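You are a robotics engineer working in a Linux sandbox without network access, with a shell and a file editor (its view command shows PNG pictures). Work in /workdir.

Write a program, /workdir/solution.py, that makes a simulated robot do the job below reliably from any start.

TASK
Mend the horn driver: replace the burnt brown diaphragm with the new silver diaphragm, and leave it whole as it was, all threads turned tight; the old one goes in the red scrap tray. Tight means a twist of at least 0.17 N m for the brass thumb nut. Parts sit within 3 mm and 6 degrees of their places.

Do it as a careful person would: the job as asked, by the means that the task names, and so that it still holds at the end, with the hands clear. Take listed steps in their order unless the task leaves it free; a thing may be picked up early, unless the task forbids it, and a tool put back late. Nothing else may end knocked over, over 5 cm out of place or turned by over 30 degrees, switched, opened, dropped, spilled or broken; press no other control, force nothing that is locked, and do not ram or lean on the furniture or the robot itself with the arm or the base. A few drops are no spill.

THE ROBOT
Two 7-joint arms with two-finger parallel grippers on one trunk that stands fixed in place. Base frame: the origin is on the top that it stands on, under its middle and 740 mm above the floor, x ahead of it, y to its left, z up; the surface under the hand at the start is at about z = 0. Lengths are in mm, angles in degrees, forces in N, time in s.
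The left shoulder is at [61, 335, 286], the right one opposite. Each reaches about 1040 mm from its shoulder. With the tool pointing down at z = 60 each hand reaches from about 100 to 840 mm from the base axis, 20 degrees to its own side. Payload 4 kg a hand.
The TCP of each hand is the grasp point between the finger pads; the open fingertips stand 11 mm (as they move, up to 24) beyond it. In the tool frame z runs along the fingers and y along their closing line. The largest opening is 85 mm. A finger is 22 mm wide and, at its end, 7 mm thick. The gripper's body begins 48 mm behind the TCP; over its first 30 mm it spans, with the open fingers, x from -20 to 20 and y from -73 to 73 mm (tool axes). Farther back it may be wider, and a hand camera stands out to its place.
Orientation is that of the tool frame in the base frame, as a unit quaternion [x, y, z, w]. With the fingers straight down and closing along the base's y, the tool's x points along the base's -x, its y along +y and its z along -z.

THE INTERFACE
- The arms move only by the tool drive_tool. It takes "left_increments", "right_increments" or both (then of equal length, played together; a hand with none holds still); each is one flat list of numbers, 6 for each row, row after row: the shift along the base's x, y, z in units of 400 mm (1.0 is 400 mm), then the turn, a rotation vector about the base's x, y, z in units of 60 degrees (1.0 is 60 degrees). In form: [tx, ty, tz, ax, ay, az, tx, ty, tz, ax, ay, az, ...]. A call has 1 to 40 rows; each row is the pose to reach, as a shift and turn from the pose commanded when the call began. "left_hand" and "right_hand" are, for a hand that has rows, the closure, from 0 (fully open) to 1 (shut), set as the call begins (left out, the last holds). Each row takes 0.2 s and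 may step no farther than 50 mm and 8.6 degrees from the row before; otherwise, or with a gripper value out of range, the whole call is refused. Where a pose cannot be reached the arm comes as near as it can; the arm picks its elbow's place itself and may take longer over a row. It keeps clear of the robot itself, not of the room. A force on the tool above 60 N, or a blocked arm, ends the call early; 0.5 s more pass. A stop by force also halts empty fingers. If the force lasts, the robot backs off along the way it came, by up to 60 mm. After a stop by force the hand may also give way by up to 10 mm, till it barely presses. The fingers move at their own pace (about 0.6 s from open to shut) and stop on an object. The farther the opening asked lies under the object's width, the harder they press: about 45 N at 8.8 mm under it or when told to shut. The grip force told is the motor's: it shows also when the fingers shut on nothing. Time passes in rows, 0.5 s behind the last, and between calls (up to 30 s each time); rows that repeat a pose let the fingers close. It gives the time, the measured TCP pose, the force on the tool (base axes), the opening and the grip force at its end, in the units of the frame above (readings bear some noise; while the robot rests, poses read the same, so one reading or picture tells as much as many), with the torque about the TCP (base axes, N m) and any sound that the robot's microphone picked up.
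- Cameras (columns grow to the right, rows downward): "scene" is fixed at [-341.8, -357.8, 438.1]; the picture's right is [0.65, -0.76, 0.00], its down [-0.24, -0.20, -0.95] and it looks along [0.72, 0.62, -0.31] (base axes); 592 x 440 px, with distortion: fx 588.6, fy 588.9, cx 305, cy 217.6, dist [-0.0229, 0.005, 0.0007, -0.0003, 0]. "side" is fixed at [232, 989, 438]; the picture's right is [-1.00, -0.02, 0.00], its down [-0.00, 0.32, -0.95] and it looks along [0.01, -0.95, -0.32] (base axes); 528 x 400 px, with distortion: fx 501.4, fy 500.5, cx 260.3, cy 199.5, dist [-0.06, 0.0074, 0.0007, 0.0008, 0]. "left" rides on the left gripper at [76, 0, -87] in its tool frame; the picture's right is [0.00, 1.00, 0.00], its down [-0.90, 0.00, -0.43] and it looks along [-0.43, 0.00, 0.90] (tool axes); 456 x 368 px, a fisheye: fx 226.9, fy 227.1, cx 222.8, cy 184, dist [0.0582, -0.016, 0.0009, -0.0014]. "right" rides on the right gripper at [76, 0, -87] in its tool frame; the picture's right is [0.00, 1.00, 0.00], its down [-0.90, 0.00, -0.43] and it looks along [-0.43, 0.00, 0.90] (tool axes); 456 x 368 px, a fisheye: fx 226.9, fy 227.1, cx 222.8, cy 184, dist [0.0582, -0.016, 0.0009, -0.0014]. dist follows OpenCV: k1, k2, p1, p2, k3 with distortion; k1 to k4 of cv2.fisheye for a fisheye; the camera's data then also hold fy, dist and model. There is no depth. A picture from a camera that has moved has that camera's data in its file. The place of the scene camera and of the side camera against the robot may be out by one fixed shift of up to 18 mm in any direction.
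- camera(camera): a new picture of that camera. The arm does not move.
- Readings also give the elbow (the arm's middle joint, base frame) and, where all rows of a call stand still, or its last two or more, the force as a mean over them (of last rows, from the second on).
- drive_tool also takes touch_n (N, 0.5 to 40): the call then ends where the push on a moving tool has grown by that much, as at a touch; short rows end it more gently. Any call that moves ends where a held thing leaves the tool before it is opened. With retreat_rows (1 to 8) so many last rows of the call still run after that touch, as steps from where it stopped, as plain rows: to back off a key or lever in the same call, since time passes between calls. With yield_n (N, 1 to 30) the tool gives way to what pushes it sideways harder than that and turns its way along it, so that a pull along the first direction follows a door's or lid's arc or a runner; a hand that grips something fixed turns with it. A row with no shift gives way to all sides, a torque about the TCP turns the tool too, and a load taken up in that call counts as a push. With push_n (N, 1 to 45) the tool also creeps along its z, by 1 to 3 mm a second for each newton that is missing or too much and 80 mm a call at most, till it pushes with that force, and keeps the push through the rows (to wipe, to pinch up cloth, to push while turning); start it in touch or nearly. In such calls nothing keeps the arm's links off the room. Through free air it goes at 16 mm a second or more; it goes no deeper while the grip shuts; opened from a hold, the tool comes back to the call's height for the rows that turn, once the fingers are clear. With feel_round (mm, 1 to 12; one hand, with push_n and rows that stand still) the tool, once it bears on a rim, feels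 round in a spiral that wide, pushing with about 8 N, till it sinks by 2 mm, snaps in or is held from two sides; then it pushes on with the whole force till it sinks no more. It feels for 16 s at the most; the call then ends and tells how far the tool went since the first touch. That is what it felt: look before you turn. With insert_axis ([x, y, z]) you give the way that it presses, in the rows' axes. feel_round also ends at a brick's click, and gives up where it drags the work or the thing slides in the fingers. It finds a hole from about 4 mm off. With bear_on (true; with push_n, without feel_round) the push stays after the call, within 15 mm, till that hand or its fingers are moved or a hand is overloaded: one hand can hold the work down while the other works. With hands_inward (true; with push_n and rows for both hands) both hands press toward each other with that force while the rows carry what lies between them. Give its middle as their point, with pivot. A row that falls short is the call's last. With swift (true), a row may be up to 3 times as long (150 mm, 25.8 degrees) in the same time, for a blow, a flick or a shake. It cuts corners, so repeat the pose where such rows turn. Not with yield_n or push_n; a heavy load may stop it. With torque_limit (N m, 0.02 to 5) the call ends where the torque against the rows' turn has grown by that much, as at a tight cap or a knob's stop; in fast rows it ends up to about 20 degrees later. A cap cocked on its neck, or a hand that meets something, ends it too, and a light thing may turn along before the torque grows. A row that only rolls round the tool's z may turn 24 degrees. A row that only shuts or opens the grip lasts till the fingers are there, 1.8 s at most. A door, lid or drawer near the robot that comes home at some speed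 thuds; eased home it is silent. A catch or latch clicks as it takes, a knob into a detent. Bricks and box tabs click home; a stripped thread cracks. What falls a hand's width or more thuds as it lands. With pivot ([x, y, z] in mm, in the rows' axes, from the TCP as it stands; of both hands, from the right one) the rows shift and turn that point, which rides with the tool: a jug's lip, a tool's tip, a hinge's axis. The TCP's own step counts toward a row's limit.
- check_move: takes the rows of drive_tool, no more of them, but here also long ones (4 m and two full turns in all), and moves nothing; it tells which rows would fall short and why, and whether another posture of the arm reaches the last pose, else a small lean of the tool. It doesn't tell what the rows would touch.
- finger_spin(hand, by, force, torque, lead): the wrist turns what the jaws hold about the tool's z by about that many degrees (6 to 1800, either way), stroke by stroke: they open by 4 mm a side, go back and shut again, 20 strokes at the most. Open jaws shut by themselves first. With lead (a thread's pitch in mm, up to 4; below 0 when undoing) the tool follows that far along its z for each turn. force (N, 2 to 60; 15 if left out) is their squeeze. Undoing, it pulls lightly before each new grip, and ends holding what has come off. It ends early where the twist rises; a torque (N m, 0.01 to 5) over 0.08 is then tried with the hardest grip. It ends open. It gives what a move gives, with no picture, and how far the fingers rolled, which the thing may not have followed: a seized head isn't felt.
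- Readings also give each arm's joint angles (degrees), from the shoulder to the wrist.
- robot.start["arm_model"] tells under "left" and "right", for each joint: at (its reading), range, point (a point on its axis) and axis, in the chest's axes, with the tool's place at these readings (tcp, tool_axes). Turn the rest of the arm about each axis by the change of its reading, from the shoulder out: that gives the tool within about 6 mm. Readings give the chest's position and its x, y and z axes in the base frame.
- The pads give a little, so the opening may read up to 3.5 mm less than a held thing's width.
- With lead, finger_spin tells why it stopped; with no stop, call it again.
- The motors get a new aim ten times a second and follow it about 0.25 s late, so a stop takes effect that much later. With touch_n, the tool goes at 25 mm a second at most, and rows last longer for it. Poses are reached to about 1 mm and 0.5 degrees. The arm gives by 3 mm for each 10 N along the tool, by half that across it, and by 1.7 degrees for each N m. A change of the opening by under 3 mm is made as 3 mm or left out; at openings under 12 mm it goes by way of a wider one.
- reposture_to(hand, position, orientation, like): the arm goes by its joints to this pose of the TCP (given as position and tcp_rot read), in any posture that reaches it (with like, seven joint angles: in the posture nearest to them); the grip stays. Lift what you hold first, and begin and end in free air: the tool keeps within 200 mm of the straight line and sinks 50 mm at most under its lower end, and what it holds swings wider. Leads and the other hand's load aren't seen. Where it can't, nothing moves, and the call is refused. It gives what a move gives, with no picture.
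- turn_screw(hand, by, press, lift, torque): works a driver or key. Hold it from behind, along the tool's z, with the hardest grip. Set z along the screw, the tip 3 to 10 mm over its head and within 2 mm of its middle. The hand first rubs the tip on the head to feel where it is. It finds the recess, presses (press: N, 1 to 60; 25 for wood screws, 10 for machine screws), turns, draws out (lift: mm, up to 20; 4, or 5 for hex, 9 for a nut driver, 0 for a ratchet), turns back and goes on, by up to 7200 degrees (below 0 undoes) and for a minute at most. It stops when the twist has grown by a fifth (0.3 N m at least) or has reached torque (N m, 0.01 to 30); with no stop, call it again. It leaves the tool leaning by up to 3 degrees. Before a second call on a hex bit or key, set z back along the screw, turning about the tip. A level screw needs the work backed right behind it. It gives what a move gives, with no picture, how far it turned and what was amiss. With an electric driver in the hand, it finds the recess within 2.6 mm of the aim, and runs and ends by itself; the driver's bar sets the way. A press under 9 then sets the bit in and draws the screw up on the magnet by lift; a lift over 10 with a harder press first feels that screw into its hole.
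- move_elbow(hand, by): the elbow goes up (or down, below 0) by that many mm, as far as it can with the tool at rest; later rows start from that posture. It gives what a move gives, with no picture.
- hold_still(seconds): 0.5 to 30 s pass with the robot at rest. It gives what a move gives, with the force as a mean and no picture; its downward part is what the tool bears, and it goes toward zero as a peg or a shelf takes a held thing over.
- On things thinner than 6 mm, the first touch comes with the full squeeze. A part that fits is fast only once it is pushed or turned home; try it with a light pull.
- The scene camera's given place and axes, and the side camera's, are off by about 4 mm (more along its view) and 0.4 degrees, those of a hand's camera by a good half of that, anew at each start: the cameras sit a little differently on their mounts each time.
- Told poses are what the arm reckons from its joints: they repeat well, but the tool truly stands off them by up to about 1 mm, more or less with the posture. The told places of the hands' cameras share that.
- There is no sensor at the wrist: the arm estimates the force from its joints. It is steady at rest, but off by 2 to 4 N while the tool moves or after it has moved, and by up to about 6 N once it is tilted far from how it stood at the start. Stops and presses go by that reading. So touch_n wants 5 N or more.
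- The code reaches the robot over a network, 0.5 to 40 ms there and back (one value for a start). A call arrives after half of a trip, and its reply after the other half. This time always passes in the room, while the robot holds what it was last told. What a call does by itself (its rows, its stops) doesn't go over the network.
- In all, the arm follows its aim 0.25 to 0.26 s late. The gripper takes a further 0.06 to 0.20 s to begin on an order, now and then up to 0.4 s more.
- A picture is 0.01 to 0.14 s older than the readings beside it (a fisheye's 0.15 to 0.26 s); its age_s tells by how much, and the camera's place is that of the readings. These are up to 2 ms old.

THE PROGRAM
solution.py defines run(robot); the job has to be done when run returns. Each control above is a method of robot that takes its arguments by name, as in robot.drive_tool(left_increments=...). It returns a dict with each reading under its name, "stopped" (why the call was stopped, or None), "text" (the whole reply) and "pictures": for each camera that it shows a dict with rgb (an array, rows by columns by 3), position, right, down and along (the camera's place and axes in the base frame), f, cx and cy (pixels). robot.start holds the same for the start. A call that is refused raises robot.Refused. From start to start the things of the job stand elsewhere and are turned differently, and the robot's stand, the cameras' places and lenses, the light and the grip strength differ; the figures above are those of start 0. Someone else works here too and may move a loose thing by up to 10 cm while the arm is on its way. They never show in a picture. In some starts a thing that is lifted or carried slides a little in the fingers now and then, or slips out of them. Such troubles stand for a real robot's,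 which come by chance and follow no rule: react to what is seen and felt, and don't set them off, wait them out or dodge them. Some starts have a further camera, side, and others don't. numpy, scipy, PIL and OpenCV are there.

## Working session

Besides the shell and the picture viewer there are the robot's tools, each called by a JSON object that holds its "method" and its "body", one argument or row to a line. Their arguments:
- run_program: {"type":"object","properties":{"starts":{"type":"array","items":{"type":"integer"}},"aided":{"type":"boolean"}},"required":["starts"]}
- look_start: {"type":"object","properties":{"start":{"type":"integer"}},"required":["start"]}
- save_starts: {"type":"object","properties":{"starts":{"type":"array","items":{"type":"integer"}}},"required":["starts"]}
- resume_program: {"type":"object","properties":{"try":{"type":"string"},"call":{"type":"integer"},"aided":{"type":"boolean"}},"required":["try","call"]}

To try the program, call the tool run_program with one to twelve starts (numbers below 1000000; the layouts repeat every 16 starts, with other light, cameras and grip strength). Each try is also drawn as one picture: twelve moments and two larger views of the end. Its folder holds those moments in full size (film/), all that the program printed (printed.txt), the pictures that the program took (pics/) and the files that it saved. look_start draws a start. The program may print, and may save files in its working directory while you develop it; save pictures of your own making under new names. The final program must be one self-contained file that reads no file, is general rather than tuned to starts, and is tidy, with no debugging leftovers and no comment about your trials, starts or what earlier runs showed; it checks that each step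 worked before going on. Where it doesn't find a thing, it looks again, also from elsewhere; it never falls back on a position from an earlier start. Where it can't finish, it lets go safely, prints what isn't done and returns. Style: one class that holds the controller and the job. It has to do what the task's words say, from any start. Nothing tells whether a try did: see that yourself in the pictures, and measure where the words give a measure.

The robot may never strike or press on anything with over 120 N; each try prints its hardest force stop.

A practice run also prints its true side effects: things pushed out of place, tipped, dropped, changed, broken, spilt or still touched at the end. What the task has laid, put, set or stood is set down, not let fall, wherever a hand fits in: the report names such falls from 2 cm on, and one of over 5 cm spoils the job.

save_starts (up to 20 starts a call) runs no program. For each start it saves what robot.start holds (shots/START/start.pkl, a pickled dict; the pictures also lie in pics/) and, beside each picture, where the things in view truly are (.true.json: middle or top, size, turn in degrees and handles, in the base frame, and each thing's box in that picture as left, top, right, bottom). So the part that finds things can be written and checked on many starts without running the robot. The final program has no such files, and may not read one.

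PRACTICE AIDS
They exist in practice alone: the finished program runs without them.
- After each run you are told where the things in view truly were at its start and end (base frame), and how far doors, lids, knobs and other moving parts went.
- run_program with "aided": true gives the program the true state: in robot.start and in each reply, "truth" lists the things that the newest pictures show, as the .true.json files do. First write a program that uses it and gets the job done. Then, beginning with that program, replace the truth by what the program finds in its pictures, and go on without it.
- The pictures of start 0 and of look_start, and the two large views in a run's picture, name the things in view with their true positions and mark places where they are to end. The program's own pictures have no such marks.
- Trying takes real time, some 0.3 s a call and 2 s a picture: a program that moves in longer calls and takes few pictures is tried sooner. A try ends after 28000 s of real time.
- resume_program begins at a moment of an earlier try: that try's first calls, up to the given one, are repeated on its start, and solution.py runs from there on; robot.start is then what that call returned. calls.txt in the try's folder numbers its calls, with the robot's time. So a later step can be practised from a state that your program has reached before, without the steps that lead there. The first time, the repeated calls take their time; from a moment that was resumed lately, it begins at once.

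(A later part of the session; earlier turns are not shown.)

```bash
cd /workdir; sed -n 420,780p mend.py
```

```text
# --------------------------------------------------------------------------------------------- job

class HornDriverMender:
    """One hand works at a time while the other rests. A hitch raises RuntimeError, and the step is tried again."""

    def __init__(self, robot):
        self.robot = robot
        self.readings = robot.start
        self.shoulders = {}
        for hand in SIDES:
            joints = np.array(robot.start["arm_model"][hand]["point"]) + robot.start["chest position"]
            self.shoulders[hand] = np.r_[joints[0, :2], joints[1, 2]]
        self.hand = "right"
        self.mounts = {}                                    # corrections of the hands' cameras
        self.bare = np.zeros(CELLS.shape[:2], bool)         # cells with nothing unknown on them
        self.leaflet = None
        self.loose = {}                                     # poses of the things that stand by themselves
        self.mounted = {"old diaphragm", "ring", "cover", *NUTS}
        self.held = self.lost = None
        self.aim = np.eye(4)                                # the tool's pose that is being worked toward
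        self.shunned = []                                   # hands and aims that have led to a hitch

    # ------------------------------------------------------------------------------------- the job

    def run(self):
        steps = [("raise the hands", self.raise_hands), ("find the things", self.survey),
                 *[(f"unscrew {nut}", self.unscrew, nut) for nut in NUTS],
                 *[(f"take off the {name}", self.take_off, name) for name in ("cover", "ring")],
                 ("put the old diaphragm in the tray", self.scrap, "old diaphragm"),
                 *[(f"fit the {name}", self.install, name) for name in ("new diaphragm", "ring", "pad", "cover")],
                 *[(f"screw on {nut}", self.screw_on, nut) for nut in NUTS], ("tighten the nuts", self.tighten)]
        while steps and self.attempt(*steps[0]):
            steps.pop(0)
        left, self.lost = [step[0] for step in steps], None
        if not self.attempt("put down what is held", self.recover) and self.held is not None:
            self.drive([raised(self.tool(), -self.tool()[2, 3])], step=2, touch_n=7)
            self.release()
        if not self.attempt("withdraw", self.rest):
            left.append("take the hands clear")
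        print("Not done: " + "; ".join(left) + "." if left else "The horn driver is mended.")

    def attempt(self, title, step, *arguments):
        for _ in range(8):
            try:
                self.recover()
                step(*arguments)
                return True
            except (RuntimeError, self.robot.Refused) as hitch:
                print(f"Hitch in '{title}': {hitch}")
                self.shunned.append((self.hand, self.aim))
        return False

    def raise_hands(self):
        for self.hand in SIDES:
            self.drive([raised(self.tool(), max(400 - self.tool()[2, 3], 0))])
        for self.hand in SIDES:
            pose = self.from_polar(*REST)
            self.call("reposture_to", position=pose[:3, 3].tolist(), like=REST_JOINTS,
                      orientation=Rotation.from_matrix(pose[:3, :3]).as_quat().tolist())
            self.expect_at(pose)

    def survey(self):
        pictures = list(self.look_around())
        self.leaflet = find_leaflet(self.bare, pictures)
        for picture in pictures:
            self.blank_leaflet(picture)
        for name in ("driver", "tray", "new diaphragm"):
            allowed = self.room_for(name) & ndimage.binary_dilation(~self.bare, iterations=3)
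            score, place = max((find_blob(picture, THINGS[name], allowed) for picture in pictures),
                               key=lambda found: found[0])
            if score > 0.5:
                self.note(name, frame(place))
            else:
                self.search(name)

    def unscrew(self, name):
        for _ in range(8):
            if name not in self.mounted:
                return self.confirm(name)
            self.reach_for(name, lambda: [self.seat(name)])
            self.call("finger_spin", by=-900, lead=-THREAD_PITCH, force=45)
            if "come off" in self.readings["text"]:
                self.lift_out(name, self.grasps(name)[0])
                self.set_aside()
        raise RuntimeError(f"{name} doesn't come off")

    def take_off(self, name):
        if name in self.mounted:
            self.pick(name, lambda: self.spots(name))
            self.set_aside()
        self.confirm(name)

    def scrap(self, name):
        def places():
            return [frame((*self.loose["tray"][:2, 3], TRAY_FLOOR), turn) for turn in ANY_TURN]

        for _ in range(5):
            if name in self.loose:
                self.confirm(name)
                if near(self.loose[name], self.loose["tray"], TRAY_INSIDE - 15):
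                    return
            route = self.pick(name, places)
            if route.direct:
                goal = self.follow("tray", route.goal, route.grasp)
                self.set_down(goal)
                self.follow("tray", goal, route.grasp)
            else:
                self.set_on_table(route.goal)
        raise RuntimeError(f"the {name} isn't in the tray")

    def install(self, name):
        if name not in self.loose and self.is_seated(name):
            return
        if name not in self.loose and name not in self.mounted:
            self.search(name)
        self.bring_to_seat(name)
        self.release()
        if not self.is_seated(name):
            raise RuntimeError(f"the {name} doesn't sit in its place")

    def screw_on(self, name):
        """Start a nut and run it down to just short of the cover, which one nut alone would tip."""
        if name in self.mounted:
            self.unscrew(name)
        self.bring_to_seat(name)
        self.held = None
        jammed = self.spin_on(RUN_DOWN / 2)
        self.reach_for(name, lambda: [self.seat(name)])
        if jammed or not self.holds_fast(name) or self.spin_on(RUN_DOWN / 2):
            raise RuntimeError(f"{name} hasn't taken its thread")

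    def tighten(self):
        """Go round the nuts crosswise, a little at a time, until none of them turns any more."""
        for _ in range(12):
            if all([self.nip_up(name) for name in NUTS]):
                break
        else:
            raise RuntimeError("the nuts don't get tight")
        if not self.is_seated("cover", *NUTS):
            raise RuntimeError("the nuts don't hold the cover down evenly")

    def nip_up(self, name):
        """Give a nut one stroke, and a last twist with the hardest grip once it bites. True if it was tight already."""
        self.reach_for(name, lambda: [self.seat(name)])
        if not self.spin_on(150):
            return False
        rolled = float(self.readings["text"].split("fingers rolled:")[1].split()[0])
        self.set_opening(0)
        self.drive([self.tool() @ frame(heading=12)], turn_step=2)
        self.set_opening(2 * THINGS[name].radius + 10)
        return rolled < 12

    def spin_on(self, angle):
        """Turn on the nut between the fingers. True if the twist reached the tightening torque."""
        self.call("finger_spin", by=angle, lead=THREAD_PITCH, force=15, torque=TIGHTENING_TORQUE)
        return "torque asked" in self.readings["text"]

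    def holds_fast(self, name):
        """Whether the nut between the fingers withstands a light pull."""
        self.set_opening(2 * THINGS[name].radius - 5)
        start, force = self.tool(), self.reading("wrist_force")[2]
        self.drive([raised(start, 3.5)], step=1)
        pull = force - self.reading("wrist_force")[2]
        self.drive([start], step=1)
        self.set_opening(2 * THINGS[name].radius + 10)
        return pull > 5

    # ------------------------------------------------------------------------------------ handling

    def seat(self, name):
        return self.loose["driver"] @ frame(THINGS[name].seat)

    def where(self, name):
        return self.seat(name) if name in self.mounted else self.loose[name]

    def reach_for(self, name, goals):
        """Bring the open fingers round a thing, in a grasp that suits one of the goals. Gives the route."""
        thing = THINGS[name]
        for _ in range(6):
            route = self.plan(name, goals())
            self.switch_to(route.hand)
            if route.hand not in self.mounts:
                self.calibrate()
                continue
            anchor = "driver" if name in self.mounted else name
            upright = not toppled(self.loose[anchor])
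            self.aim = self.where(name) @ route.grasp
            if self.sight(anchor, self.aim if upright else None) is None:
                continue
            target = self.where(name) @ route.grasp
            self.travel(target, 2 * thing.radius + 12)
            if upright:
                seen, share = fit_outline(self.look(), THINGS[anchor].outline, self.loose[anchor])
                if share < 0.15 or not near(seen, self.loose[anchor], 3):
                    continue
            self.home_in(raised(target, thing.height - thing.grip_at + 6))
            if self.lower(target) > 1.5:
                self.rise(30)
                raise RuntimeError(f"the fingers met something at the {name}")
            return route
        raise RuntimeError(f"the {name} can't be made out well enough")

    def pick(self, name, goals):
        route = self.reach_for(name, goals)
        self.set_opening(2 * THINGS[name].radius - 5)
        self.lift_out(name, route.grasp)
        return route

    def lift_out(self, name, grasp):
        """Lift what the fingers have shut on. Its place along the pads is noted, and how the camera sees that."""
        pose = self.where(name)
        seen, _ = fit_outline(self.look(), THINGS[name].outline, pose)
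        along = towards(bearing(self.tool()[:, 0]))
        self.held = SimpleNamespace(name=name, grasp=grasp, seen=np.linalg.inv(self.tool()) @ seen,
                                    parallax=(seen - pose)[:2, 3] @ along)
        self.mounted.discard(name)
        self.loose.pop(name, None)
        self.drive([raised(self.tool(), max(STUD_TOP + 3 - pose[2, 3], 0) if pose[2, 3] > 30 else 10)], step=4)
        self.expect_held()

    def expect_held(self):
        if self.held is None:
            return
        name = self.held.name
        if self.reading("grasp_force") < 1.5 or self.reading("grip_width") < 2 * THINGS[name].radius - 7:
            self.loose[name] = frame(self.tool()[:2, 3])
            self.held, self.lost = None, name
            raise RuntimeError(f"the {name} is not in the fingers")

    def recover(self):
        """Set down what the hand still holds, and find what has slipped from it."""
        if self.held is not None:
            self.set_aside()
        if self.lost is not None and self.is_seated(self.lost):
            self.mounted.add(self.lost)
            del self.loose[self.lost]
        elif self.lost is not None:
            self.confirm(self.lost)
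        self.lost = None

    def set_aside(self):
        """Set the held thing on the handiest free spot."""
        name, heights = self.held.name, self.heights()
        costs = [(self.strain(self.hand, spot @ self.held.grasp, name, heights)
                  + np.linalg.norm((spot - self.tool())[:2, 3]) / 200, spot) for spot in self.spots(name)]
        cost, spot = min(costs, key=lambda entry: entry[0])
        if not np.isfinite(cost):
            raise RuntimeError(f"there is no room for the {name}")
        self.set_on_table(spot)

    def set_on_table(self, spot):
        extent, self.aim = THINGS[self.held.name].extent, spot @ self.held.grasp
        picture = self.look_at(spot, self.aim, extent)
        if colour_at(picture, "table", circles(np.linspace(4, extent + 6, 5), [0]) + spot[:3, 3] * [1, 1, 0]).mean() < 0.85:
            self.bare &= distance_to(spot[:, 3]) > extent
            raise RuntimeError("something lies on the spot that was free")
        self.set_down(spot)

    def set_down(self, place):
        name, target = self.held.name, place @ self.held.grasp
        self.travel(target)
        if self.lower(raised(target, -3)) > 3 + 8:
            self.rise(20)
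            raise RuntimeError(f"the {name} met something on its way down")
        self.note(name, place)
        self.release()

    def bring_to_seat(self, name):
        for _ in range(5):
            route = self.pick(name, lambda: [self.seat(name)])
            if route.direct:
                return self.insert()
            self.set_on_table(route.goal)
        raise RuntimeError(f"the {name} can't be brought to its place")

    def insert(self):
        """Lower the held part into its seat, by how it is seen to lie in the fingers."""
        name, thing = self.held.name, THINGS[self.held.name]
        self.follow("driver", self.seat(name), self.held.grasp)
        seen, _ = fit_outline(self.look(), thing.outline, self.tool() @ self.held.seen)
        if not near(seen, self.tool() @ self.held.seen, 1.5):
            raise RuntimeError(f"the {name} has slid in the fingers")
        seen = shifted(seen, -self.held.parallax * towards(bearing(self.tool()[:, 0])))
        target = raised(self.seat(name), THREAD_LENGTH if name in NUTS else 0) @ np.linalg.inv(seen) @ self.tool()
        self.travel(target)
        entry = {"new diaphragm": 6, "pad": 8}.get(name, STUD_TOP - thing.seat[2])
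        self.home_in(raised(target, entry + 2))
        if self.lower(raised(target, -2)) > 2 + 2:
            self.drive([self.tool()], push_n=8, feel_round=3)
            if (self.tool() - target)[2, 3] > 2:
                self.rise(entry + 5)
                raise RuntimeError(f"the {name} doesn't go down into its place")
        self.expect_held()
        self.mounted.add(name)

    def release(self):
        thing, self.held = THINGS[self.held.name], None
        self.set_opening(2 * thing.radius + 10)
        self.rise(thing.height)

    # ------------------------------------------------------------------------------------ planning

    def heights(self, *ignored):
        """How high things stand on each cell."""
        heights = np.where(self.bare, 0, UNKNOWN_HEIGHT).astype(np.float32)
        for name, pose in self.loose.items():
            if name not in ignored:
                distance = distance_to(pose[:, 3])
                covered = (distance < THINGS[name].extent + 2) & (distance >= (TRAY_INSIDE if name == "tray" else 0))
                heights[covered] = np.maximum(heights[covered], THINGS[name].height)
        if self.leaflet is not None:
            local = (CELLS - self.leaflet[:2, 3]) @ self.leaflet[:2, :2]
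            covered = (abs(local) < LEAFLET_HALF + 12).all(2)
            heights[covered] = np.minimum((local[covered, 1] + LEAFLET_HALF[1] + 14) * LEAFLET_SLOPE, LEAFLET_HEIGHT + 8)
        for shoulder in self.shoulders.values():
            heights[distance_to(shoulder) < 80] = LEAFLET_HEIGHT
        heights[(CELLS[..., 0] < 75) & (abs(CELLS[..., 1]) < 58)] = LEAFLET_HEIGHT
        return heights

    def spots(self, name):
        """Poses for a thing on free table round the driver."""
        extent, heights = THINGS[name].extent, self.heights(name)
        room, elbow_room = (ndimage.distance_transform_edt(heights <= limit) * CELL for limit in (0, UNKNOWN_HEIGHT))
        cost = (distance_to(self.loose["driver"][:, 3]) + 8 * np.maximum(max(75, extent + 40) - room, 0)
                + 4 * np.maximum(130 - elbow_room, 0))
        cost[(room < extent + 20) | (distance_to(self.loose["tray"][:, 3]) < TRAY_INSIDE)] = np.inf
        cost[CELLS[..., 0] < 170] = np.inf
        spots = []
        while len(spots) < 12 and np.isfinite(cost.min()):
            spots.append(CELLS[np.unravel_index(cost.argmin(), cost.shape)])
            cost[distance_to(spots[-1]) < 60] = np.inf
        if not spots:
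            raise RuntimeError(f"there is no room for the {name}")
        return [frame(spot, turn) for spot in spots for turn in ANY_TURN]

    def grasps(self, name):
        """Poses of the tool, in a thing's frame, in which it can hold that thing as it now rests."""
        thing, pose = THINGS[name], self.where(name)
        ground, turns, grip_at = np.eye(4), thing.turns, thing.grip_at
        if toppled(pose):
            ground, turns, grip_at = np.linalg.inv(pose) @ ground_under(pose), (0, 180, 35, -35, 145, -145), 2.5
        back = frame((0, 0, -fingertip(2 * thing.radius)))
        return [ground @ frame(heading=turn + aside) @ tool_frame((8 * sine, 0, grip_at + 11 * abs(sine)), 0, lean) @ back
                for lean, sine in zip(LEANS, np.sin(np.radians(LEANS))) for turn in turns
                for aside in sorted({0, -thing.play, thing.play}, key=abs)]

    def plan(self, name, goals):
        """The hand and grasp that take a thing to one of the goals, or else to a spot where it can be taken anew."""
        grasps, thing = self.grasps(name), THINGS[name]
        square = np.array([grasp[2, 2] < -0.999 and round(bearing(grasp[:, 0])) % 360 in thing.turns for grasp in grasps])
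        on_table, on_driver = self.heights(name), self.heights(name, "driver")

        def costs(*poses):
            return np.array([[[self.strain(hand, pose @ grasp, name, on_driver if pose[2, 3] > 35 else on_table)
                               if fits or pose[2, 3] <= 35 else np.inf for grasp, fits in zip(grasps, square)]
                              for hand in SIDES] for pose in poses])

        def best(places, leaving, direct):
            total = costs(self.where(name)) + [[0.7 * (hand != self.hand)] for hand in SIDES] + leaving
            place, hand, grasp = np.unravel_index(total.argmin(), total.shape)
```

```bash
cd /workdir; sed -n 780,1100p mend.py; cat tail.py; cat ld.py ed.py
```

```text
            place, hand, grasp = np.unravel_index(total.argmin(), total.shape)
            return SimpleNamespace(hand=list(SIDES)[hand], grasp=grasps[grasp], goal=places[place], direct=direct,
                                   cost=total.min() + 2 * (not direct))

        if toppled(self.where(name)):
            spots = self.spots(name)
            route = best(spots, costs(*spots), False)
            if not np.isfinite(route.cost):     # lay it where a hand can lean back far enough to set it up
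                lying = [tipped(spot, tilt) for spot in spots for tilt in (*LYING_TILTS, FALLING_TILT)]
                onward = [[[self.strain(hand, ground_under(pose) @ tool_frame((8, 0, 30), 0, -30), name, on_table)]
                           for hand in SIDES] for pose in lying]
                route = best(lying, costs(*lying) + onward, False)
        else:
            leaving = costs(*goals)
            route = best(goals, leaving, True)
            if route.cost > 4:
                spots = self.spots(name)
                between = costs(*spots)
                relay = best(spots, between + (between + leaving.min(0)).min((1, 2), keepdims=True), False)
                route = relay if relay.cost < route.cost else route
        if not np.isfinite(route.cost):
            raise RuntimeError(f"no hand can take the {name} where it belongs")
        return route

    def strain(self, hand, pose, name, heights):
        """How awkward it is for an arm to hold a thing in a pose; infinite where it can't."""
        twist, lean = self.to_polar(pose, hand)[3:]
        if pose[2, 2] > 0 or abs(pose[2, 1]) > 0.05 or not -38 < lean < 62 or abs(twist) > 130 - 1.5 * abs(lean):
            return np.inf
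        elbow, wrist = self.arm(hand, pose)
        stretch = np.linalg.norm(wrist - self.shoulders[hand] + [[0, 0, 0], [0, 0, 35]], axis=1)
        bend = np.degrees(np.arccos(np.clip(pose[:3, 2] @ (wrist - elbow) / FOREARM, -1, 1)))
        hull = hand_hull(2 * THINGS[name].radius + 12)
        if stretch.min() < REACH[0] or stretch.max() > REACH[1] or bend > 112 or self.intrusion(hand, pose, hull, heights) > 0:
            return np.inf
        viewing = raised(pose @ frame(-CAMERA_PLACE[:2]), UNKNOWN_HEIGHT)
        hitches = sum(hand == other and (abs(pose - aim) < [0.4, 0.4, 0.4, 30]).all() for other, aim in self.shunned)
        return ((twist / 110) ** 2 + abs(lean) / 20 + ((stretch[0] - 500) / 230) ** 4
                + 5 * (self.intrusion(hand, viewing, hull, heights) > 0) + 2 * hitches)

    def arm(self, hand, pose):
        """Where elbow and wrist are, with the elbow up."""
        wrist = moved(pose, [0, 0, -HAND])
        along = wrist - self.shoulders[hand]
        length = np.linalg.norm(along)
        along /= length
        up = [0, 0, 1] - along[2] * along
        ahead = min((length ** 2 + UPPER_ARM ** 2 - FOREARM ** 2) / (2 * length), UPPER_ARM)
        return self.shoulders[hand] + ahead * along + np.sqrt(UPPER_ARM ** 2 - ahead ** 2) * up / np.linalg.norm(up), wrist

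    def intrusion(self, hand, pose, hull, heights):
        """How deep hand or arm would be in what stands on the table."""
        elbow, wrist = self.arm(hand, pose)
        links = np.vstack([np.linspace(wrist, elbow, 12), np.linspace(elbow, self.shoulders[hand], 16)[:10]])
        underside = (links[:, None] + [[0, 0, -48], [0, 45, -25], [0, -45, -25], [45, 0, -25], [-45, 0, -25]])
        points = np.vstack([moved(pose, hull), underside.reshape(-1, 3)])
        return (heights[cell_of(points)] - points[:, 2]).max()

    # ------------------------------------------------------------------------------------- looking

    def look(self):
        self.readings = self.robot.hold_still(seconds=0.5)
        picture = develop(self.robot.camera(camera=self.hand)["pictures"][self.hand],
                          self.mounts.get(self.hand, np.eye(4)))
        self.bare |= ndimage.binary_opening(from_above(picture, 0, picture["colours"]["table"])[0] > 0.5)
        self.blank_leaflet(picture)
        return picture

    def blank_leaflet(self, picture):
        """Keep the drawings on the leaflet from being taken for parts."""
        if self.leaflet is not None:
            covered = np.zeros(picture["image"].shape[:2], np.uint8)
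            cv2.fillConvexPoly(covered, cv2.convexHull(project(picture, leaflet_points(self.leaflet)).astype(np.int32)), 1)
            picture["colours"]["seen"] &= (covered == 0) | picture["colours"]["table"]

    def look_around(self):
        for hand in [self.hand] if self.held else sorted(SIDES, key=lambda hand: hand != self.hand):
            self.switch_to(hand)
            for lookout in LOOKOUTS:
                self.travel(self.from_polar(*lookout))
                yield self.look()

    def look_at(self, pose, tool, extent, aside=(0, 0)):
        """A picture, with the tool turned as given, that shows so much round a pose clear of the fingers."""
        height = max(150, 3.3 * extent)
        camera = pose[:3, 3] + tool[:3, 2] * height / tool[2, 2] + tool[:3, :2] @ aside
        self.travel(shifted(tool, camera - moved(tool, CAMERA_PLACE)))
        return self.look()

    def easy_tool(self, pose):
        """A turn of the tool in which the working hand can look at a pose."""
        away = pose[:2, 3] - self.shoulders[self.hand][:2]
        return tool_frame(pose[:3, 3], bearing(away), np.interp(np.linalg.norm(away), [100, 280, 750, 1050], [-20, 0, 0, 40]))

    def note(self, name, pose):
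        self.loose[name] = pose
        self.bare |= distance_to(pose[:, 3]) < THINGS[name].extent + 20

    def room_for(self, name):
        """The cells on which a thing can be: those not taken by the robot or by something else."""
        allowed = np.all([distance_to(foot) > 90 for foot in (*self.shoulders.values(), (0, 0))], 0)
        for other, pose in self.loose.items():
            if other not in (name, "tray") and name not in ("tray", "driver"):
                allowed &= distance_to(pose[:, 3]) > THINGS[other].radius + 5
        return allowed

    def recognise(self, picture, name):
        """The pose of a thing that stands on the table or in the tray, or None."""
        thing = THINGS[name]
        score, place = find_blob(picture, thing, self.room_for(name))
        pose = frame(place) if score > 0.4 else None
        if pose is None or thing.outline is None:
            return pose
        if "tray" in self.loose and near(pose, self.loose["tray"], TRAY_INSIDE):
            pose = raised(pose, TRAY_FLOOR)
        rough = self.hand not in self.mounts
        ground = pose[2, 3]
        if thing.mark:
            body = arc(thing.radius, *thing.outline[0, 4:])
            pose = find_heading(picture, thing, fit_outline(picture, body, pose, any_height=rough)[0])
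            if pose is None:
                return None
        pose, share = fit_outline(picture, thing.outline, pose, any_height=rough)
        return raised(pose, ground - pose[2, 3]) if share > 0.3 or name in NUTS else None

    def sight(self, name, tool=None):
        """Look at a thing and note its pose. Gives the picture if it was where expected, else None."""
        expected, thing = self.loose[name], THINGS[name]
        tool = self.easy_tool(expected) if tool is None else tool
        picture = self.look_at(frame((*expected[:2, 3], thing.height / 2)), tool, thing.extent)
        pose = self.recognise(picture, name)
        if pose is not None and name in NUTS:
            ground = frame(pose[:3, 3], bearing(self.easy_tool(pose)[:, 0]))
            pose = find_attitude(picture, self.look_at(raised(pose, thing.height / 2), tool, thing.extent, (55, 0)), ground)
        if pose is None:
            self.search(name)
            return None
        if not toppled(pose):
            period = 360 / thing.mark[3] if thing.mark else 1
            pose = pose @ frame(heading=period * round(wrap(bearing(expected[:, 1]) - bearing(pose[:, 1])) / period))
        self.note(name, pose)
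        return picture if near(pose, expected, 8, 20 if toppled(pose) else 8) else None

    def confirm(self, name):
        """Find a thing where it now stands. Gives the picture."""
        for _ in range(4):
            picture = self.sight(name)
            if picture is not None:
                return picture
        raise RuntimeError(f"the {name} can't be made out well enough")

    def follow(self, name, goal, grasp):
        """Look again at the thing on which a goal lies. Gives the goal, moved along with that thing."""
        self.aim = goal @ grasp
        goal = np.linalg.inv(self.loose[name]) @ goal
        for _ in range(4):
            if self.sight(name, self.loose[name] @ goal @ grasp) is not None:
                return self.loose[name] @ goal
        raise RuntimeError(f"the {name} can't be made out well enough")

    def search(self, name):
        """Look for a thing from higher up, then from all lookouts, and take a close look at what resembles it."""
        thing = THINGS[name]

        def pictures():
            if name in self.loose:
                yield self.look_at(self.loose[name], self.easy_tool(self.loose[name]), 115, (40, 0))
            yield from self.look_around()

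        for picture in pictures():
            score, place = find_blob(picture, thing, self.room_for(name))
            if score > 0.3:
                guess = frame((*place, thing.height / 2))
                pose = self.recognise(self.look_at(guess, self.easy_tool(guess), thing.extent, (15, 0)), name)
                if pose is not None:
                    return self.note(name, pose)
        raise RuntimeError(f"the {name} is nowhere to be seen")

    def is_seated(self, *names):
        """Whether parts are seen in their places in the driver."""
        picture = self.confirm("driver")
        for name in names:
            thing = THINGS[name]
            pose, share = fit_outline(picture, thing.outline, self.seat(name), (3, 1.5))
            top = moved(pose, circles([0.4 * thing.radius, 0.85 * thing.radius], [thing.outline[0, 5]]))
            if share < 0.3 or not near(pose, self.seat(name), 2.5, 4) or colour_at(picture, thing.colour, top).mean() < 0.4:
                return False
        return True

    def calibrate(self):
        """Find how the working hand's camera sits, from pictures of the driver taken from several sides."""
        self.confirm("driver")
        middle = raised(self.loose["driver"], 45)
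        views = []
        for twist, extent, aside in ((0, 45, (60, 0)), (0, 80, (20, 50)), (-90, 60, (20, 0)), (-90, 50, (60, -30)),
                                     (0, 60, (20, -50)), (90, 60, (20, 0)), (90, 50, (60, 30))):
            picture = self.look_at(middle, frame(heading=twist) @ self.easy_tool(middle), extent, aside)
            pose = self.recognise(picture, "driver")
            if pose is not None and near(pose, self.loose["driver"], 25, 4):
                views.append((picture, pose))
        if len(views) < 5:
            raise RuntimeError("the driver isn't seen from enough sides")
        mount, share = fit_mount(*zip(*views))
        if share < 0.5:
            raise RuntimeError("the pictures of the driver don't agree")
        self.mounts[self.hand] = mount

    # -------------------------------------------------------------------------------------- moving

    def reading(self, name):
        return self.readings[f"{self.hand}_{name}"]

    def tool(self):
        pose = frame(self.reading("position"))
        pose[:3, :3] = Rotation.from_quat(self.reading("tcp_rot")).as_matrix()
        return pose

    def call(self, control, **arguments):
        self.readings = getattr(self.robot, control)(hand=self.hand, **arguments)

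    def expect_at(self, pose):
        if self.readings["stopped"] or not near(self.tool(), pose, 6, 3):
            raise RuntimeError(self.readings["stopped"] or f"the {self.hand} hand fell short of its pose")

    def to_polar(self, pose, hand):
        wrist = moved(pose, [0, 0, -HAND])
        away = wrist[:2] - self.shoulders[hand][:2]
        return np.array([-SIDES[hand] * bearing(away), np.linalg.norm(away), wrist[2],
                         -SIDES[hand] * wrap(bearing(pose[:, 0]) - bearing(away)), bearing([-pose[2, 2], pose[2, 0]])])

    def from_polar(self, swing, distance, height, twist, lean):
        """The tool's pose for a place of the wrist, which is drawn in or out as far as the arm's reach demands."""
        shoulder, inward = self.shoulders[self.hand], -SIDES[self.hand]
        distance = np.clip(distance, *np.sqrt(np.maximum(np.square(REACH) - (height - shoulder[2]) ** 2, 0)))
        wrist = shoulder[:2] + distance * towards(inward * swing)
        return tool_frame((*wrist, height), inward * (swing + twist), lean) @ frame((0, 0, HAND))

    def rest(self):
        self.travel(self.from_polar(*REST))

    def switch_to(self, hand):
        if hand != self.hand:
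            self.rest()
            self.hand = hand

    def drive(self, poses, step=25, turn_step=7, opening=None, **options):
        """Go straight from pose to pose. Gives the reason if the robot stopped on the way."""
        path = []
        for start, end in zip([self.tool(), *poses], poses):
            shift, turn = difference(start, end)
            count = int(max(np.linalg.norm(shift) / step, np.linalg.norm(turn) / turn_step)) + 1
            for part in np.linspace(0, 1, count + 1)[1:]:
                pose = nudge([0, 0, 0, *part * turn]) @ start
                pose[:3, 3] = start[:3, 3] + part * shift
                path.append(pose)
        if opening is not None:
            options[f"{self.hand}_hand"] = float(np.clip(1 - opening / 85, 0, 1))
        for first in range(0, len(path), 22):
            piece = path[first:first + 22]
            rows = [np.concatenate(difference(self.tool(), pose)) / np.repeat([400, 60], 3) for pose in piece + piece[-1:]]
            self.readings = self.robot.drive_tool(**{f"{self.hand}_increments": np.round(rows, 6).ravel().tolist()}, **options)
            if self.readings["stopped"] or not near(self.tool(), piece[-1], 10, 1.5):
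                break
        return self.readings["stopped"]

    def set_opening(self, opening):
        self.drive([self.tool()] * 3, opening=opening)

    def rise(self, height):
        self.drive([raised(self.tool(), height)], step=6)

    def travel(self, goal, opening=None):
        """Go over whatever is in the way to a pose, or to as low above it as is safe."""
        ends = np.array([self.to_polar(pose, self.hand) for pose in (self.tool(), goal)])
        ends[0, 3] += 360 * round((self.reading("joint angles")[6] - ends[0, 3]) / 360)
        path = np.linspace(*ends, int((abs(ends[1] - ends[0]) / [2, 18, 20, 5, 4]).max()) + 2)
        hull = hand_hull(opening or self.reading("grip_width"))
        if self.held is not None:
            underside = circles(np.linspace(0, THINGS[self.held.name].extent, 4), [0])
            hull = np.vstack([hull, moved(np.linalg.inv(self.held.grasp), underside)])
        heights = np.maximum(ndimage.maximum_filter(self.heights(), 7), 30) + 12
        floor = np.array([place[2] + self.intrusion(self.hand, self.from_polar(*place), hull, heights) for place in path])
        ends[1, 2] = max(ends[1, 2], floor[-1])
        path[:, 2] = np.maximum(path[:, 2], ndimage.maximum_filter1d(floor, 3))
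        path = np.vstack([path, ends[1]])
        for piece in np.array_split(path, int(abs(ends[1, 3] - ends[0, 3]) / 45) + 1):
            self.drive([self.from_polar(*place) for place in piece])
            self.expect_held()
            self.expect_at(self.from_polar(*piece[-1]))
            if abs(self.reading("joint angles")[2]) > 18:      # turning the tool swings the elbow aside
                self.call("move_elbow", by=200)
        if opening is not None:
            self.set_opening(opening)

    def home_in(self, pose):
        """Bring the fingertips to a pose exactly: by equal slanting steps, so that no joint reverses in the last."""
        slant = np.r_[2 * towards(bearing(pose[:3, 3] - self.shoulders[self.hand]) + 90), 5]
        self.drive([shifted(pose, 3 * slant), shifted(pose, 2 * slant)], step=10)
        for left in (1, 0):
            tips = [0, 0, fingertip(self.reading("grip_width"))]
            self.drive([shifted(self.tool(), moved(pose, tips) + left * slant - moved(self.tool(), tips))], step=3)
        self.expect_held()
        self.expect_at(pose)

    def lower(self, pose):
        """Go straight down to the height of a pose, or until something is touched. Gives the way that is left."""
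        for force in (7, 10):
            left = (self.tool() - pose)[2, 3]
            if force == 7 or left > 4:
                self.drive([raised(self.tool(), -left)], step=2, touch_n=force)
                self.expect_held()
        return (self.tool() - pose)[2, 3]


def run(robot):
    HornDriverMender(robot).run()


# ------------------------------------------------------------------ DEV LOGGING
import pickle, time, traceback
np.set_printoptions(precision=1, suppress=True, linewidth=250)
_T = open("trace.txt", "w"); _D = [0]; _N = [0]; _P = []; _M = [None]; _t = [0.0]


def _f(v):
    if isinstance(v, np.ndarray) and v.shape == (4, 4):
        return f"<{v[0,3]:.1f} {v[1,3]:.1f} {v[2,3]:.1f} h{bearing(v[:,0]):.1f} t{np.degrees(np.arccos(min(1,abs(v[2,2])))):.1f}>"
    if isinstance(v, dict): return "pic"
    if isinstance(v, SimpleNamespace): return "{" + " ".join(f"{k}={_f(x)}" for k, x in vars(v).items() if k in ("hand", "goal", "direct", "grasp", "name", "colour")) + "}"
    if isinstance(v, (tuple, list)): return "(" + ", ".join(map(_f, v[:6])) + ")"
    if isinstance(v, np.ndarray): return str(v) if v.size < 8 else "arr"
    if isinstance(v, (float, np.floating)): return f"{v:.2f}"
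    if callable(v): return "fn"
    return str(v)


def _log(s):
    _T.write(" " * _D[0] + s + "\n"); _T.flush()


def _wrap(fn, name, skip):
    def w(*a, **k):
        _log(f"> {name} {_f(a[skip:])}"); _D[0] += 1
        try:
            r = fn(*a, **k)
        except Exception as e:
            _D[0] -= 1; _log(f"! {name} {e}"); raise
        _D[0] -= 1
        if r is not None: _log(f"< {name} {_f(r)}")
        return r
    return w


for _n in ("unscrew take_off scrap install screw_on final_twist reach_for lift_out set_aside set_down insert release plan "
           "recognise sight search is_seated calibrate home_in lower survey rest holds_fast nip_up spin_on tighten bring_to_seat").split():
    if hasattr(HornDriverMender, _n): setattr(HornDriverMender, _n, _wrap(getattr(HornDriverMender, _n), _n, 1))
_fo = fit_outline


def fit_outline(picture, outline, pose, *a, **k):
    r = _fo(picture, outline, pose, *a, **k); _log(f"= fit {_f(pose)} -> {_f(r)}"); return r


class _Proxy:
    def __init__(s, robot): s.r = robot; s.start = robot.start; s.Refused = robot.Refused

    def __getattr__(s, name):
        def call(**k):
            _N[0] += 1
            try:
                r = getattr(s.r, name)(**k)
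            except s.r.Refused as e:
                _log(f"#{_N[0]} {name} REFUSED {e}"); raise
            m = _M[0]; h = m.hand
            if name == "camera":
                _P.append(dict(n=_N[0], truth=r.get("truth"), hand=h, readings={a: b for a, b in m.readings.items() if a != "pictures"},
                               mounts=dict(m.mounts), loose=dict(m.loose), mounted=set(m.mounted), held=m.held, leaflet=m.leaflet,
                               bare=np.packbits(m.bare)))
                pickle.dump(_P[-1], open(f"s_{len(_P):03d}.pkl", "wb"))
                _log(f"#{_N[0]} PIC {len(_P)}")
            elif f"{h}_position" in r:
                p = frame(r[f"{h}_position"]); p[:3, :3] = Rotation.from_quat(r[f"{h}_tcp_rot"]).as_matrix(); _t[0] = r["time_s"]
                extra = {a: b for a, b in k.items() if "increments" not in a and a not in ("hand", "position", "orientation")}
                text = " TEXT " + " ".join(l for l in r["text"].split("\n") if not l.startswith(("left_", "right_", "time", "chest"))) if name == "finger_spin" or "feel_round" in k or "sound" in r["text"] or "heard" in r["text"] else ""
                _log(f"#{_N[0]} {r['time_s']:.0f}s {name[:5]} {_f(p)} F{np.array(r[h + '_wrist_force'])} Tz{r[h + '_torque'][2]} w{r[h + '_grip_width']} g{r[h + '_grasp_force']} "
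                     f"J{np.round(r[h + '_joint angles']).astype(int)} {extra or ''}{' STOP ' + r['stopped'] if r['stopped'] else ''}{text}")
            return r
        return call


def run(robot):
    _M[0] = HornDriverMender(_Proxy(robot)); t0 = time.time()
    try:
        _M[0].run()
    except Exception:
        _log(traceback.format_exc()); print("CRASH", traceback.format_exc()[-300:])
    print(f"{_N[0]} calls {len(_P)} pics {_t[0]:.0f}s sim {time.time() - t0:.0f}s real")
import pickle,glob,json,types,importlib
from mend import *
from PIL import Image,ImageDraw
np.set_printoptions(precision=2,suppress=True,linewidth=200)
def shot(run,k):
    f=sorted([x for x in glob.glob(f'/workdir/runs/{run}/pics/*.png') if '/000_' not in x],key=lambda x:int(x.split('/')[-1].split('_')[0]))[-npics(run):][k-1]
    s=json.load(open(f[:-4]+'.json')); s['rgb']=np.array(Image.open(f).convert('RGB')); return s
def st(run,k): return pickle.load(open(f'/workdir/runs/{run}/s_{k:03d}.pkl','rb'))
def pic(run,k,mount=None):
    s=st(run,k); return develop(shot(run,k),s['mounts'].get(s['hand'],np.eye(4)) if mount is None else mount)
def npics(run): return len(glob.glob(f'/workdir/runs/{run}/s_*.pkl'))
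def mender(run,k):
    s=st(run,k); m=HornDriverMender(types.SimpleNamespace(start=pickle.load(open('/workdir/shots/0/start.pkl','rb'))))
    for a in('hand','readings','mounts','loose','mounted','held','leaflet'): setattr(m,a,s[a])
    m.bare=np.unpackbits(s['bare'])[:m.bare.size].reshape(m.bare.shape)>0
    return m
def f(v): return 'None' if v is None else f"<{v[0,3]:.1f} {v[1,3]:.1f} {v[2,3]:.1f} h{bearing(v[:,0]):.1f}>"
def outline_px(p,outline,pose):
    eye = moved(np.linalg.inv(pose), p["pose"][:3, 3])
    facing = ((eye[:2] - outline[:, :2]) * outline[:, 2:4]).sum(1) > 0
    return project(p,moved(pose,np.c_[outline[:, :2], np.where(facing, outline[:, 4], outline[:, 5])]))
def crop(p,c,r,size=450,marks=(),text=''):
    x,y=int(c[0])-r,int(c[1])-r; s=size/(2*r)
    im=Image.fromarray(np.asarray(p['rgb'])).crop((x,y,x+2*r,y+2*r)).resize((size,size),Image.BICUBIC); d=ImageDraw.Draw(im)
    for pts,col in zip(marks,['red','cyan','yellow','magenta']):
        for q in pts:
            u,v=(q[0]+.5-x)*s,(q[1]+.5-y)*s; d.ellipse((u-1,v-1,u+1,v+1),fill=col)
    d.text((3,3),str(text),fill='yellow'); return im
def sheet(ims,cols=3,out='/tmp/m.png'):
    w,h=ims[0].size; M=Image.new('RGB',(w*min(cols,len(ims)),h*((len(ims)+cols-1)//cols)))
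    for k,i in enumerate(ims): M.paste(i,((k%cols)*w,(k//cols)*h))
    M.save(out)
def truth(run,k):
    t=st(run,k)['truth']; return t if isinstance(t,list) else t['things']
def lines(run): return open(f'/workdir/runs/{run}/trace.txt').read().split('\n')
def edit(*pairs,f='/workdir/mend.py'):
    s=open(f).read()
    for a,b in zip(pairs[::2],pairs[1::2]):
        if isinstance(a,tuple):
            assert s.count(a[0])==1,('start',a[0],s.count(a[0])); i=s.index(a[0]); j=s.index(a[1],i+1); s=s[:i]+b+s[j:]
        else:
            assert s.count(a)==1,(a,s.count(a)); s=s.replace(a,b)
    open(f,'w').write(s)
```

```bash
cd /workdir; ls runs | tail -20; cat ev.py; grep -n "> tighten" runs/012_start26/trace.txt; awk '/> tighten/{f=1} f' runs/012_start26/trace.txt | grep -v "PIC\|= fit\|hold_" | grep -n "nip_up\|finge" | cut -c1-330 | head -80
```

```text
010_start38
010_start39
010_start40
010_start41
010_start45
010_start46
011_start13
011_start4
012_start1
012_start15
012_start16
012_start2
012_start21
012_start22
012_start23
012_start25
012_start26
012_start28
012_start30
012_start4
import sys
from ld import *
# list truth changes of things not explained by being held; and hitch context
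def hist(r,key):
    last=None
    for k in range(1,npics(r)+1):
        T=sorted((tuple(int(v) for v in t['centre']),t['tilt']) for t in truth(r,k) if key in t['name'] and 'centre' in t and (t['centre'][2]<30 or key!='nut'))
        new=[t for t in T if t not in (last or set())]; last=(last or set())|set(T)
        if new: print(k,new,end='; ')
    print()
def ctx(r,pat,n=10,after=0):
    L=[l for l in lines(r) if 'hold_' not in l and '> recogn' not in l and '> plan' not in l]; i=[i for i,l in enumerate(L) if pat in l][0]
    import re
    for l in L[i-n:i+1+after]: print(re.sub(r' +',' ',l).replace(' t0.0','').replace('[ ','[').replace(' ]',']')[:210])
1714:> tighten ()
2: > nip_up (nut 1)
26:   #927 2641s finge <579.2 -91.2 109.7 h-136.6 t0.2> F[ 2.3 -0.1  0. ] Tz-0.11 w32.7 g0.0 J[  41   48   32   76  -26   63 -143] {'by': 150, 'lead': 0.8, 'force': 15, 'torque': 0.26} TEXT fingers rolled: 150.0 strokes: 2
28: < nip_up False
29: > nip_up (nut 2)
53:   #943 2672s finge <497.2 -136.1 110.1 h-136.5 t0.1> F[ 2.6 -0.7 -0.6] Tz-0.02 w32.7 g0.0 J[  44   38   32   97  -25   52 -139] {'by': 150, 'lead': 0.8, 'force': 15, 'torque': 0.26} TEXT fingers rolled: 150.0 strokes: 2
55: < nip_up False
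56: > nip_up (nut 3)
82:   #961 2706s finge <516.4 -72.2 109.7 h-106.3 t0.2> F[2.2 0.6 1.3] Tz-0.06 w32.7 g0.1 J[  45   42   26   87  -21   56 -119] {'by': 150, 'lead': 0.8, 'force': 15, 'torque': 0.26} TEXT fingers rolled: 150.0 strokes: 2
84: < nip_up False
85: > nip_up (nut 4)
107:   #975 2735s finge <560.4 -153.9 109.2 h-136.5 t0.1> F[1.2 0.2 0.8] Tz-0.09 w32.7 g0.0 J[  40   44   36   86  -28   59 -134] {'by': 150, 'lead': 0.8, 'force': 15, 'torque': 0.26} TEXT fingers rolled: 150.0 strokes: 2
109: < nip_up False
110: > nip_up (nut 1)
134:   #991 2766s finge <579.2 -92.0 109.5 h-136.5 t0.3> F[ 2.6 -0.4  1. ] Tz-0.15 w32.7 g0.2 J[  41   48   31   76  -26   62 -143] {'by': 150, 'lead': 0.8, 'force': 15, 'torque': 0.26} TEXT fingers rolled: 150.0 strokes: 2
136: < nip_up False
137: > nip_up (nut 2)
162:   #1008 2798s finge <497.4 -135.8 109.5 h-136.4 t0.1> F[1.4 0.5 1.1] Tz-0.05 w32.7 g0.1 J[  44   38   31   97  -24   52 -139] {'by': 150, 'lead': 0.8, 'force': 15, 'torque': 0.26} TEXT fingers rolled: 150.0 strokes: 2
164: < nip_up False
165: > nip_up (nut 3)
192:   #1027 2834s finge <516.0 -73.4 109.1 h-106.9 t0.0> F[ 2.5 -0.6  1.6] Tz-0.09 w32.7 g0.1 J[  47   43   31   88  -24   57 -117] {'by': 150, 'lead': 0.8, 'force': 15, 'torque': 0.26} TEXT fingers rolled: 150.0 strokes: 2
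194: < nip_up False
195: > nip_up (nut 4)
218:   #1042 2864s finge <559.9 -154.1 110.0 h-136.5 t0.2> F[0.  0.7 0.2] Tz-0.11 w32.7 g0.0 J[  40   45   38   86  -30   60 -132] {'by': 150, 'lead': 0.8, 'force': 15, 'torque': 0.26} TEXT fingers rolled: 150.0 strokes: 2
220: < nip_up False
221: > nip_up (nut 1)
245:   #1058 2902s finge <578.0 -91.6 109.8 h-39.0 t0.2> F[2.8 0.5 1.6] Tz-0.02 w32.7 g0.0 J[ 27  45   5  76  -4  59 -61] {'by': 150, 'lead': 0.8, 'force': 15, 'torque': 0.26} STOP the twist at the wrist rose to the torque asked for TEXT fingers rolled: 92.0 strokes: 3 stopped: the twist at the wrist rose to the torque asked for
250: < nip_up False
251: > nip_up (nut 2)
272:   #1074 2940s finge <497.9 -135.4 109.5 h-12.7 t0.1> F[2.7 1.7 0.7] Tz-0.11 w32.7 g0.1 J[ 24  36   0  96   0  48 -37] {'by': 150, 'lead': 0.8, 'force': 15, 'torque': 0.26} STOP the twist at the wrist rose to the torque asked for TEXT fingers rolled: 53.0 strokes: 2 stopped: the twist at the wrist rose to the torque asked fo
277: < nip_up False
278: > nip_up (nut 3)
299:   #1090 2978s finge <516.2 -73.1 110.1 h-27.1 t0.4> F[3.2 0.8 2. ] Tz-0.08 w32.7 g0.0 J[ 32  40   5  86  -4  54 -53] {'by': 150, 'lead': 0.8, 'force': 15, 'torque': 0.26} STOP the twist at the wrist rose to the torque asked for TEXT fingers rolled: 115.0 strokes: 3 stopped: the twist at the wrist rose to the torque asked fo
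304: < nip_up False
305: > nip_up (nut 4)
326:   #1106 3014s finge <559.4 -154.2 109.5 h-76.7 t0.2> F[2.2 1.2 0.5] Tz-0.15 w32.7 g0.0 J[ 31  42  20  86 -16  55 -83] {'by': 150, 'lead': 0.8, 'force': 15, 'torque': 0.26} STOP the twist at the wrist rose to the torque asked for TEXT fingers rolled: 69.0 strokes: 3 stopped: the twist at the wrist rose to the torque asked fo
331: < nip_up False
332: > nip_up (nut 1)
354:   #1123 3048s finge <578.4 -92.6 110.6 h-136.6 t0.1> F[1.  1.  1.3] Tz-0.12 w32.4 g0.0 J[  42   48   35   76  -28   64 -141] {'by': 150, 'lead': 0.8, 'force': 15, 'torque': 0.26} TEXT fingers rolled: 150.0 strokes: 2
356: < nip_up False
357: > nip_up (nut 2)
381:   #1139 3081s finge <497.6 -135.3 109.1 h13.2 t0.3> F[1.2 0.8 0.8] Tz0.03 w32.7 g0.1 J[ 16  36 -12  96   9  49 -19] {'by': 150, 'lead': 0.8, 'force': 15, 'torque': 0.26} STOP the twist at the wrist rose to the torque asked for TEXT fingers rolled: 0.0 strokes: 2 stopped: the twist at the wrist rose to the torque asked for
386: < nip_up True
387: > nip_up (nut 3)
408:   #1155 3114s finge <516.1 -73.3 110.8 h41.1 t0.4> F[2.5 0.1 1.1] Tz-0.11 w32.7 g0.1 J[27 40 -3 86  2 53 10] {'by': 150, 'lead': 0.8, 'force': 15, 'torque': 0.26} STOP the twist at the wrist rose to the torque asked for TEXT fingers rolled: 1.0 strokes: 2 stopped: the twist at the wrist rose to the torque asked for
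413: < nip_up True
414: > nip_up (nut 4)
434:   #1170 3145s finge <559.4 -154.4 109.9 h10.7 t0.3> F[1.5 2.1 1.6] Tz-0.04 w32.7 g0.0 J[22 41  4 85 -4 54 -6] {'by': 150, 'lead': 0.8, 'force': 15, 'torque': 0.26} STOP the twist at the wrist rose to the torque asked for TEXT fingers rolled: 2.0 strokes: 2 stopped: the twist at the wrist rose to the torque asked for
439: < nip_up True
440: > nip_up (nut 1)
460:   #1185 3176s finge <577.9 -92.1 110.7 h11.6 t0.3> F[1.6 1.2 2.6] Tz0.01 w32.7 g0.0 J[ 27  45   4  76  -3  59 -11] {'by': 150, 'lead': 0.8, 'force': 15, 'torque': 0.26} STOP the twist at the wrist rose to the torque asked for TEXT fingers rolled: 1.0 strokes: 2 stopped: the twist at the wrist rose to the torque asked for
465: < nip_up True
466: > nip_up (nut 2)
486:   #1200 3207s finge <497.7 -135.3 110.2 h12.0 t0.2> F[1.5 0.2 1.3] Tz-0.04 w32.7 g0.0 J[ 26  36   3  96  -2  49 -10] {'by': 150, 'lead': 0.8, 'force': 15, 'torque': 0.26} STOP the twist at the wrist rose to the torque asked for TEXT fingers rolled: 1.0 strokes: 2 stopped: the twist at the wrist rose to the torque asked for
491: < nip_up True
492: > nip_up (nut 3)
513:   #1216 3240s finge <515.6 -73.5 110.8 h34.8 t0.3> F[2.5 1.1 0.6] Tz-0.07 w32.7 g0.0 J[28 40 -3 87  3 53  4] {'by': 150, 'lead': 0.8, 'force': 15, 'torque': 0.26} STOP the twist at the wrist rose to the torque asked for TEXT fingers rolled: 1.0 strokes: 2 stopped: the twist at the wrist rose to the torque asked for
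518: < nip_up True
519: > nip_up (nut 4)
539:   #1231 3271s finge <559.5 -154.5 109.6 h10.9 t0.5> F[-0.2  0.9  1.3] Tz0.0 w32.7 g0.0 J[20 41  3 85 -3 54 -6] {'by': 150, 'lead': 0.8, 'force': 15, 'torque': 0.26} STOP the twist at the wrist rose to the torque asked for TEXT fingers rolled: 1.0 strokes: 2 stopped: the twist at the wrist rose to the torque asked for
544: < nip_up True
```

```bash
cd /workdir; awk '/> tighten/{f=1} f' runs/012_start26/trace.txt | grep -v "PIC\|= fit\|hold_" | sed -n '243,250p;270,277p;379,386p;458,465p' | cut -c1-200; cat runs/012_start26/printed.txt | tail -5; ls runs/012_start26 | grep -v pkl; cat runs/012_start26/*.txt | grep -i "torque\b\|N m" | grep -v "finge" | head
```

```text
  < reach_for {hand=right grasp=<0.0 0.0 38.8 h30.0 t0.0> goal=<577.7 -92.3 71.0 h-16.5 t0.0> direct=True}
  > spin_on (150)
   #1058 2902s finge <578.0 -91.6 109.8 h-39.0 t0.2> F[2.8 0.5 1.6] Tz-0.02 w32.7 g0.0 J[ 27  45   5  76  -4  59 -61] {'by': 150, 'lead': 0.8, 'force': 15, 'torque': 0.26} STOP the twist at the wrist 
  < spin_on True
  #1059 2903s drive <578.1 -91.6 109.8 h-39.2 t0.3> F[3.3 1.1 1.8] Tz-0.05 w21.9 g39.1 J[ 27  45   5  76  -4  59 -61] {'right_hand': 1.0}
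  #1060 2905s drive <578.5 -92.1 109.5 h-50.6 t0.1> F[ 2.2 -0.6  2.8] Tz0.21 w21.9 g39.7 J[ 29  46   8  76  -7  59 -70] 
  #1061 2907s drive <578.5 -92.1 109.5 h-51.2 t0.1> F[2.4 0.3 1.4] Tz-0.03 w31.5 g0.0 J[ 29  46   8  76  -7  59 -71] {'right_hand': 0.6235294117647059}
 < nip_up False
  < reach_for {hand=right grasp=<0.0 0.0 38.8 h30.0 t0.0> goal=<497.8 -135.6 71.0 h-16.6 t0.0> direct=True}
  > spin_on (150)
   #1074 2940s finge <497.9 -135.4 109.5 h-12.7 t0.1> F[2.7 1.7 0.7] Tz-0.11 w32.7 g0.1 J[ 24  36   0  96   0  48 -37] {'by': 150, 'lead': 0.8, 'force': 15, 'torque': 0.26} STOP the twist at the wrist
  < spin_on True
  #1075 2941s drive <497.9 -135.4 109.5 h-12.7 t0.1> F[3.  1.9 0.7] Tz-0.09 w21.9 g39.7 J[ 24  36   0  96   0  48 -37] {'right_hand': 1.0}
  #1076 2943s drive <497.8 -135.4 109.6 h-24.0 t0.1> F[2.4 1.  1.3] Tz0.05 w21.9 g40.0 J[ 26  36   3  96  -2  48 -46] 
  #1077 2945s drive <497.8 -135.4 109.5 h-24.5 t0.1> F[2.6 1.4 1.4] Tz-0.11 w31.5 g0.1 J[ 26  36   3  96  -2  48 -46] {'right_hand': 0.6235294117647059}
 < nip_up False
  < reach_for {hand=right grasp=<0.0 0.0 38.8 h30.0 t0.0> goal=<497.4 -135.3 71.0 h-16.7 t0.0> direct=True}
  > spin_on (150)
   #1139 3081s finge <497.6 -135.3 109.1 h13.2 t0.3> F[1.2 0.8 0.8] Tz0.03 w32.7 g0.1 J[ 16  36 -12  96   9  49 -19] {'by': 150, 'lead': 0.8, 'force': 15, 'torque': 0.26} STOP the twist at the wrist r
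  < spin_on True
  #1140 3083s drive <497.6 -135.3 109.1 h13.2 t0.3> F[1.2 1.2 1. ] Tz0.11 w21.9 g39.4 J[ 16  36 -12  96   9  49 -19] {'right_hand': 1.0}
  #1141 3085s drive <497.8 -135.3 109.2 h1.4 t0.4> F[ 2.4  0.3 -0.1] Tz0.02 w21.9 g39.5 J[ 18  36  -9  96   6  49 -28] 
  #1142 3087s drive <497.8 -135.3 109.2 h0.9 t0.4> F[2.3 0.8 0. ] Tz-0.09 w31.5 g0.1 J[ 18  36  -8  96   6  49 -28] {'right_hand': 0.6235294117647059}
 < nip_up True
  < reach_for {hand=right grasp=<0.0 0.0 38.8 h30.0 t0.0> goal=<578.0 -92.5 71.0 h-16.8 t0.0> direct=True}
  > spin_on (150)
   #1185 3176s finge <577.9 -92.1 110.7 h11.6 t0.3> F[1.6 1.2 2.6] Tz0.01 w32.7 g0.0 J[ 27  45   4  76  -3  59 -11] {'by': 150, 'lead': 0.8, 'force': 15, 'torque': 0.26} STOP the twist at the wrist ro
  < spin_on True
  #1186 3178s drive <577.9 -92.1 110.7 h11.5 t0.3> F[1.4 0.9 2.9] Tz0.18 w21.9 g40.2 J[ 27  45   4  76  -3  59 -11] {'right_hand': 1.0}
  #1187 3180s drive <578.0 -92.1 110.9 h0.2 t0.3> F[2.2 1.9 0.7] Tz-0.01 w21.9 g39.5 J[ 28  45   7  76  -5  59 -20] 
  #1188 3182s drive <578.0 -92.1 110.8 h-0.3 t0.3> F[1.9 1.9 0.5] Tz-0.16 w32.4 g0.2 J[ 28  45   7  76  -5  59 -21] {'right_hand': 0.6235294117647059}
 < nip_up True
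The horn driver is mended.
1239 calls 194 pics 3286s sim 4581s real
calls.txt
film
film.png
pics
printed.txt
solution.py
trace.txt
```

```bash
cd /workdir; for s in 1 2 25 26 22 16 23 28; do echo "start $s: $(awk '/> tighten/{f=1} f' runs/012_start$s/trace.txt | grep finge | head -28 | sed -E 's/.*rolled: ([0-9]+).*strokes: [0-9]+( s)?.*/\1\2/' | tr -d ' ' | paste -sd' ' )"; done
```

```text
start 1: 150 150 150 150 150 150 150 150 92s 150 69s 69s 2s 1s 150 1s 2s 2s 47s 1s 1s 1s 1s 0s
start 2: 150 150 150 150 150 150 150 150 92s 150 69s 69s 0s 11s 27s 150 1s 1s 69s 2s 12s 150 1s 1s 1s 1s 1s 2s
start 25: 150 150 150 150 150 150 150 150 92s 92s 70s 69s 2s 1s 1s 1s 150 150 17s 2s 1s 1s 0s 1s 8s 2s 2s 0s
start 26: 150 150 150 150 150 150 150 150 92s 53s 115s 69s 150 0s 1s 2s 1s 1s 1s 1s
start 22: 150 150 150 150 150 150 150 150 92s 47s 70s 69s 0s 150 0s 1s 1s 1s 1s 2s 1s 150 0s 1s 150 150 1s 1s
start 16: 150 150 150 150 150 150 150 150 110s 47s 115s 110s 0s 27s 150 150 0s 11s 150 2s 1s 1s 1s 33s 0s 1s 8s 150
start 23: 
start 28: 
```

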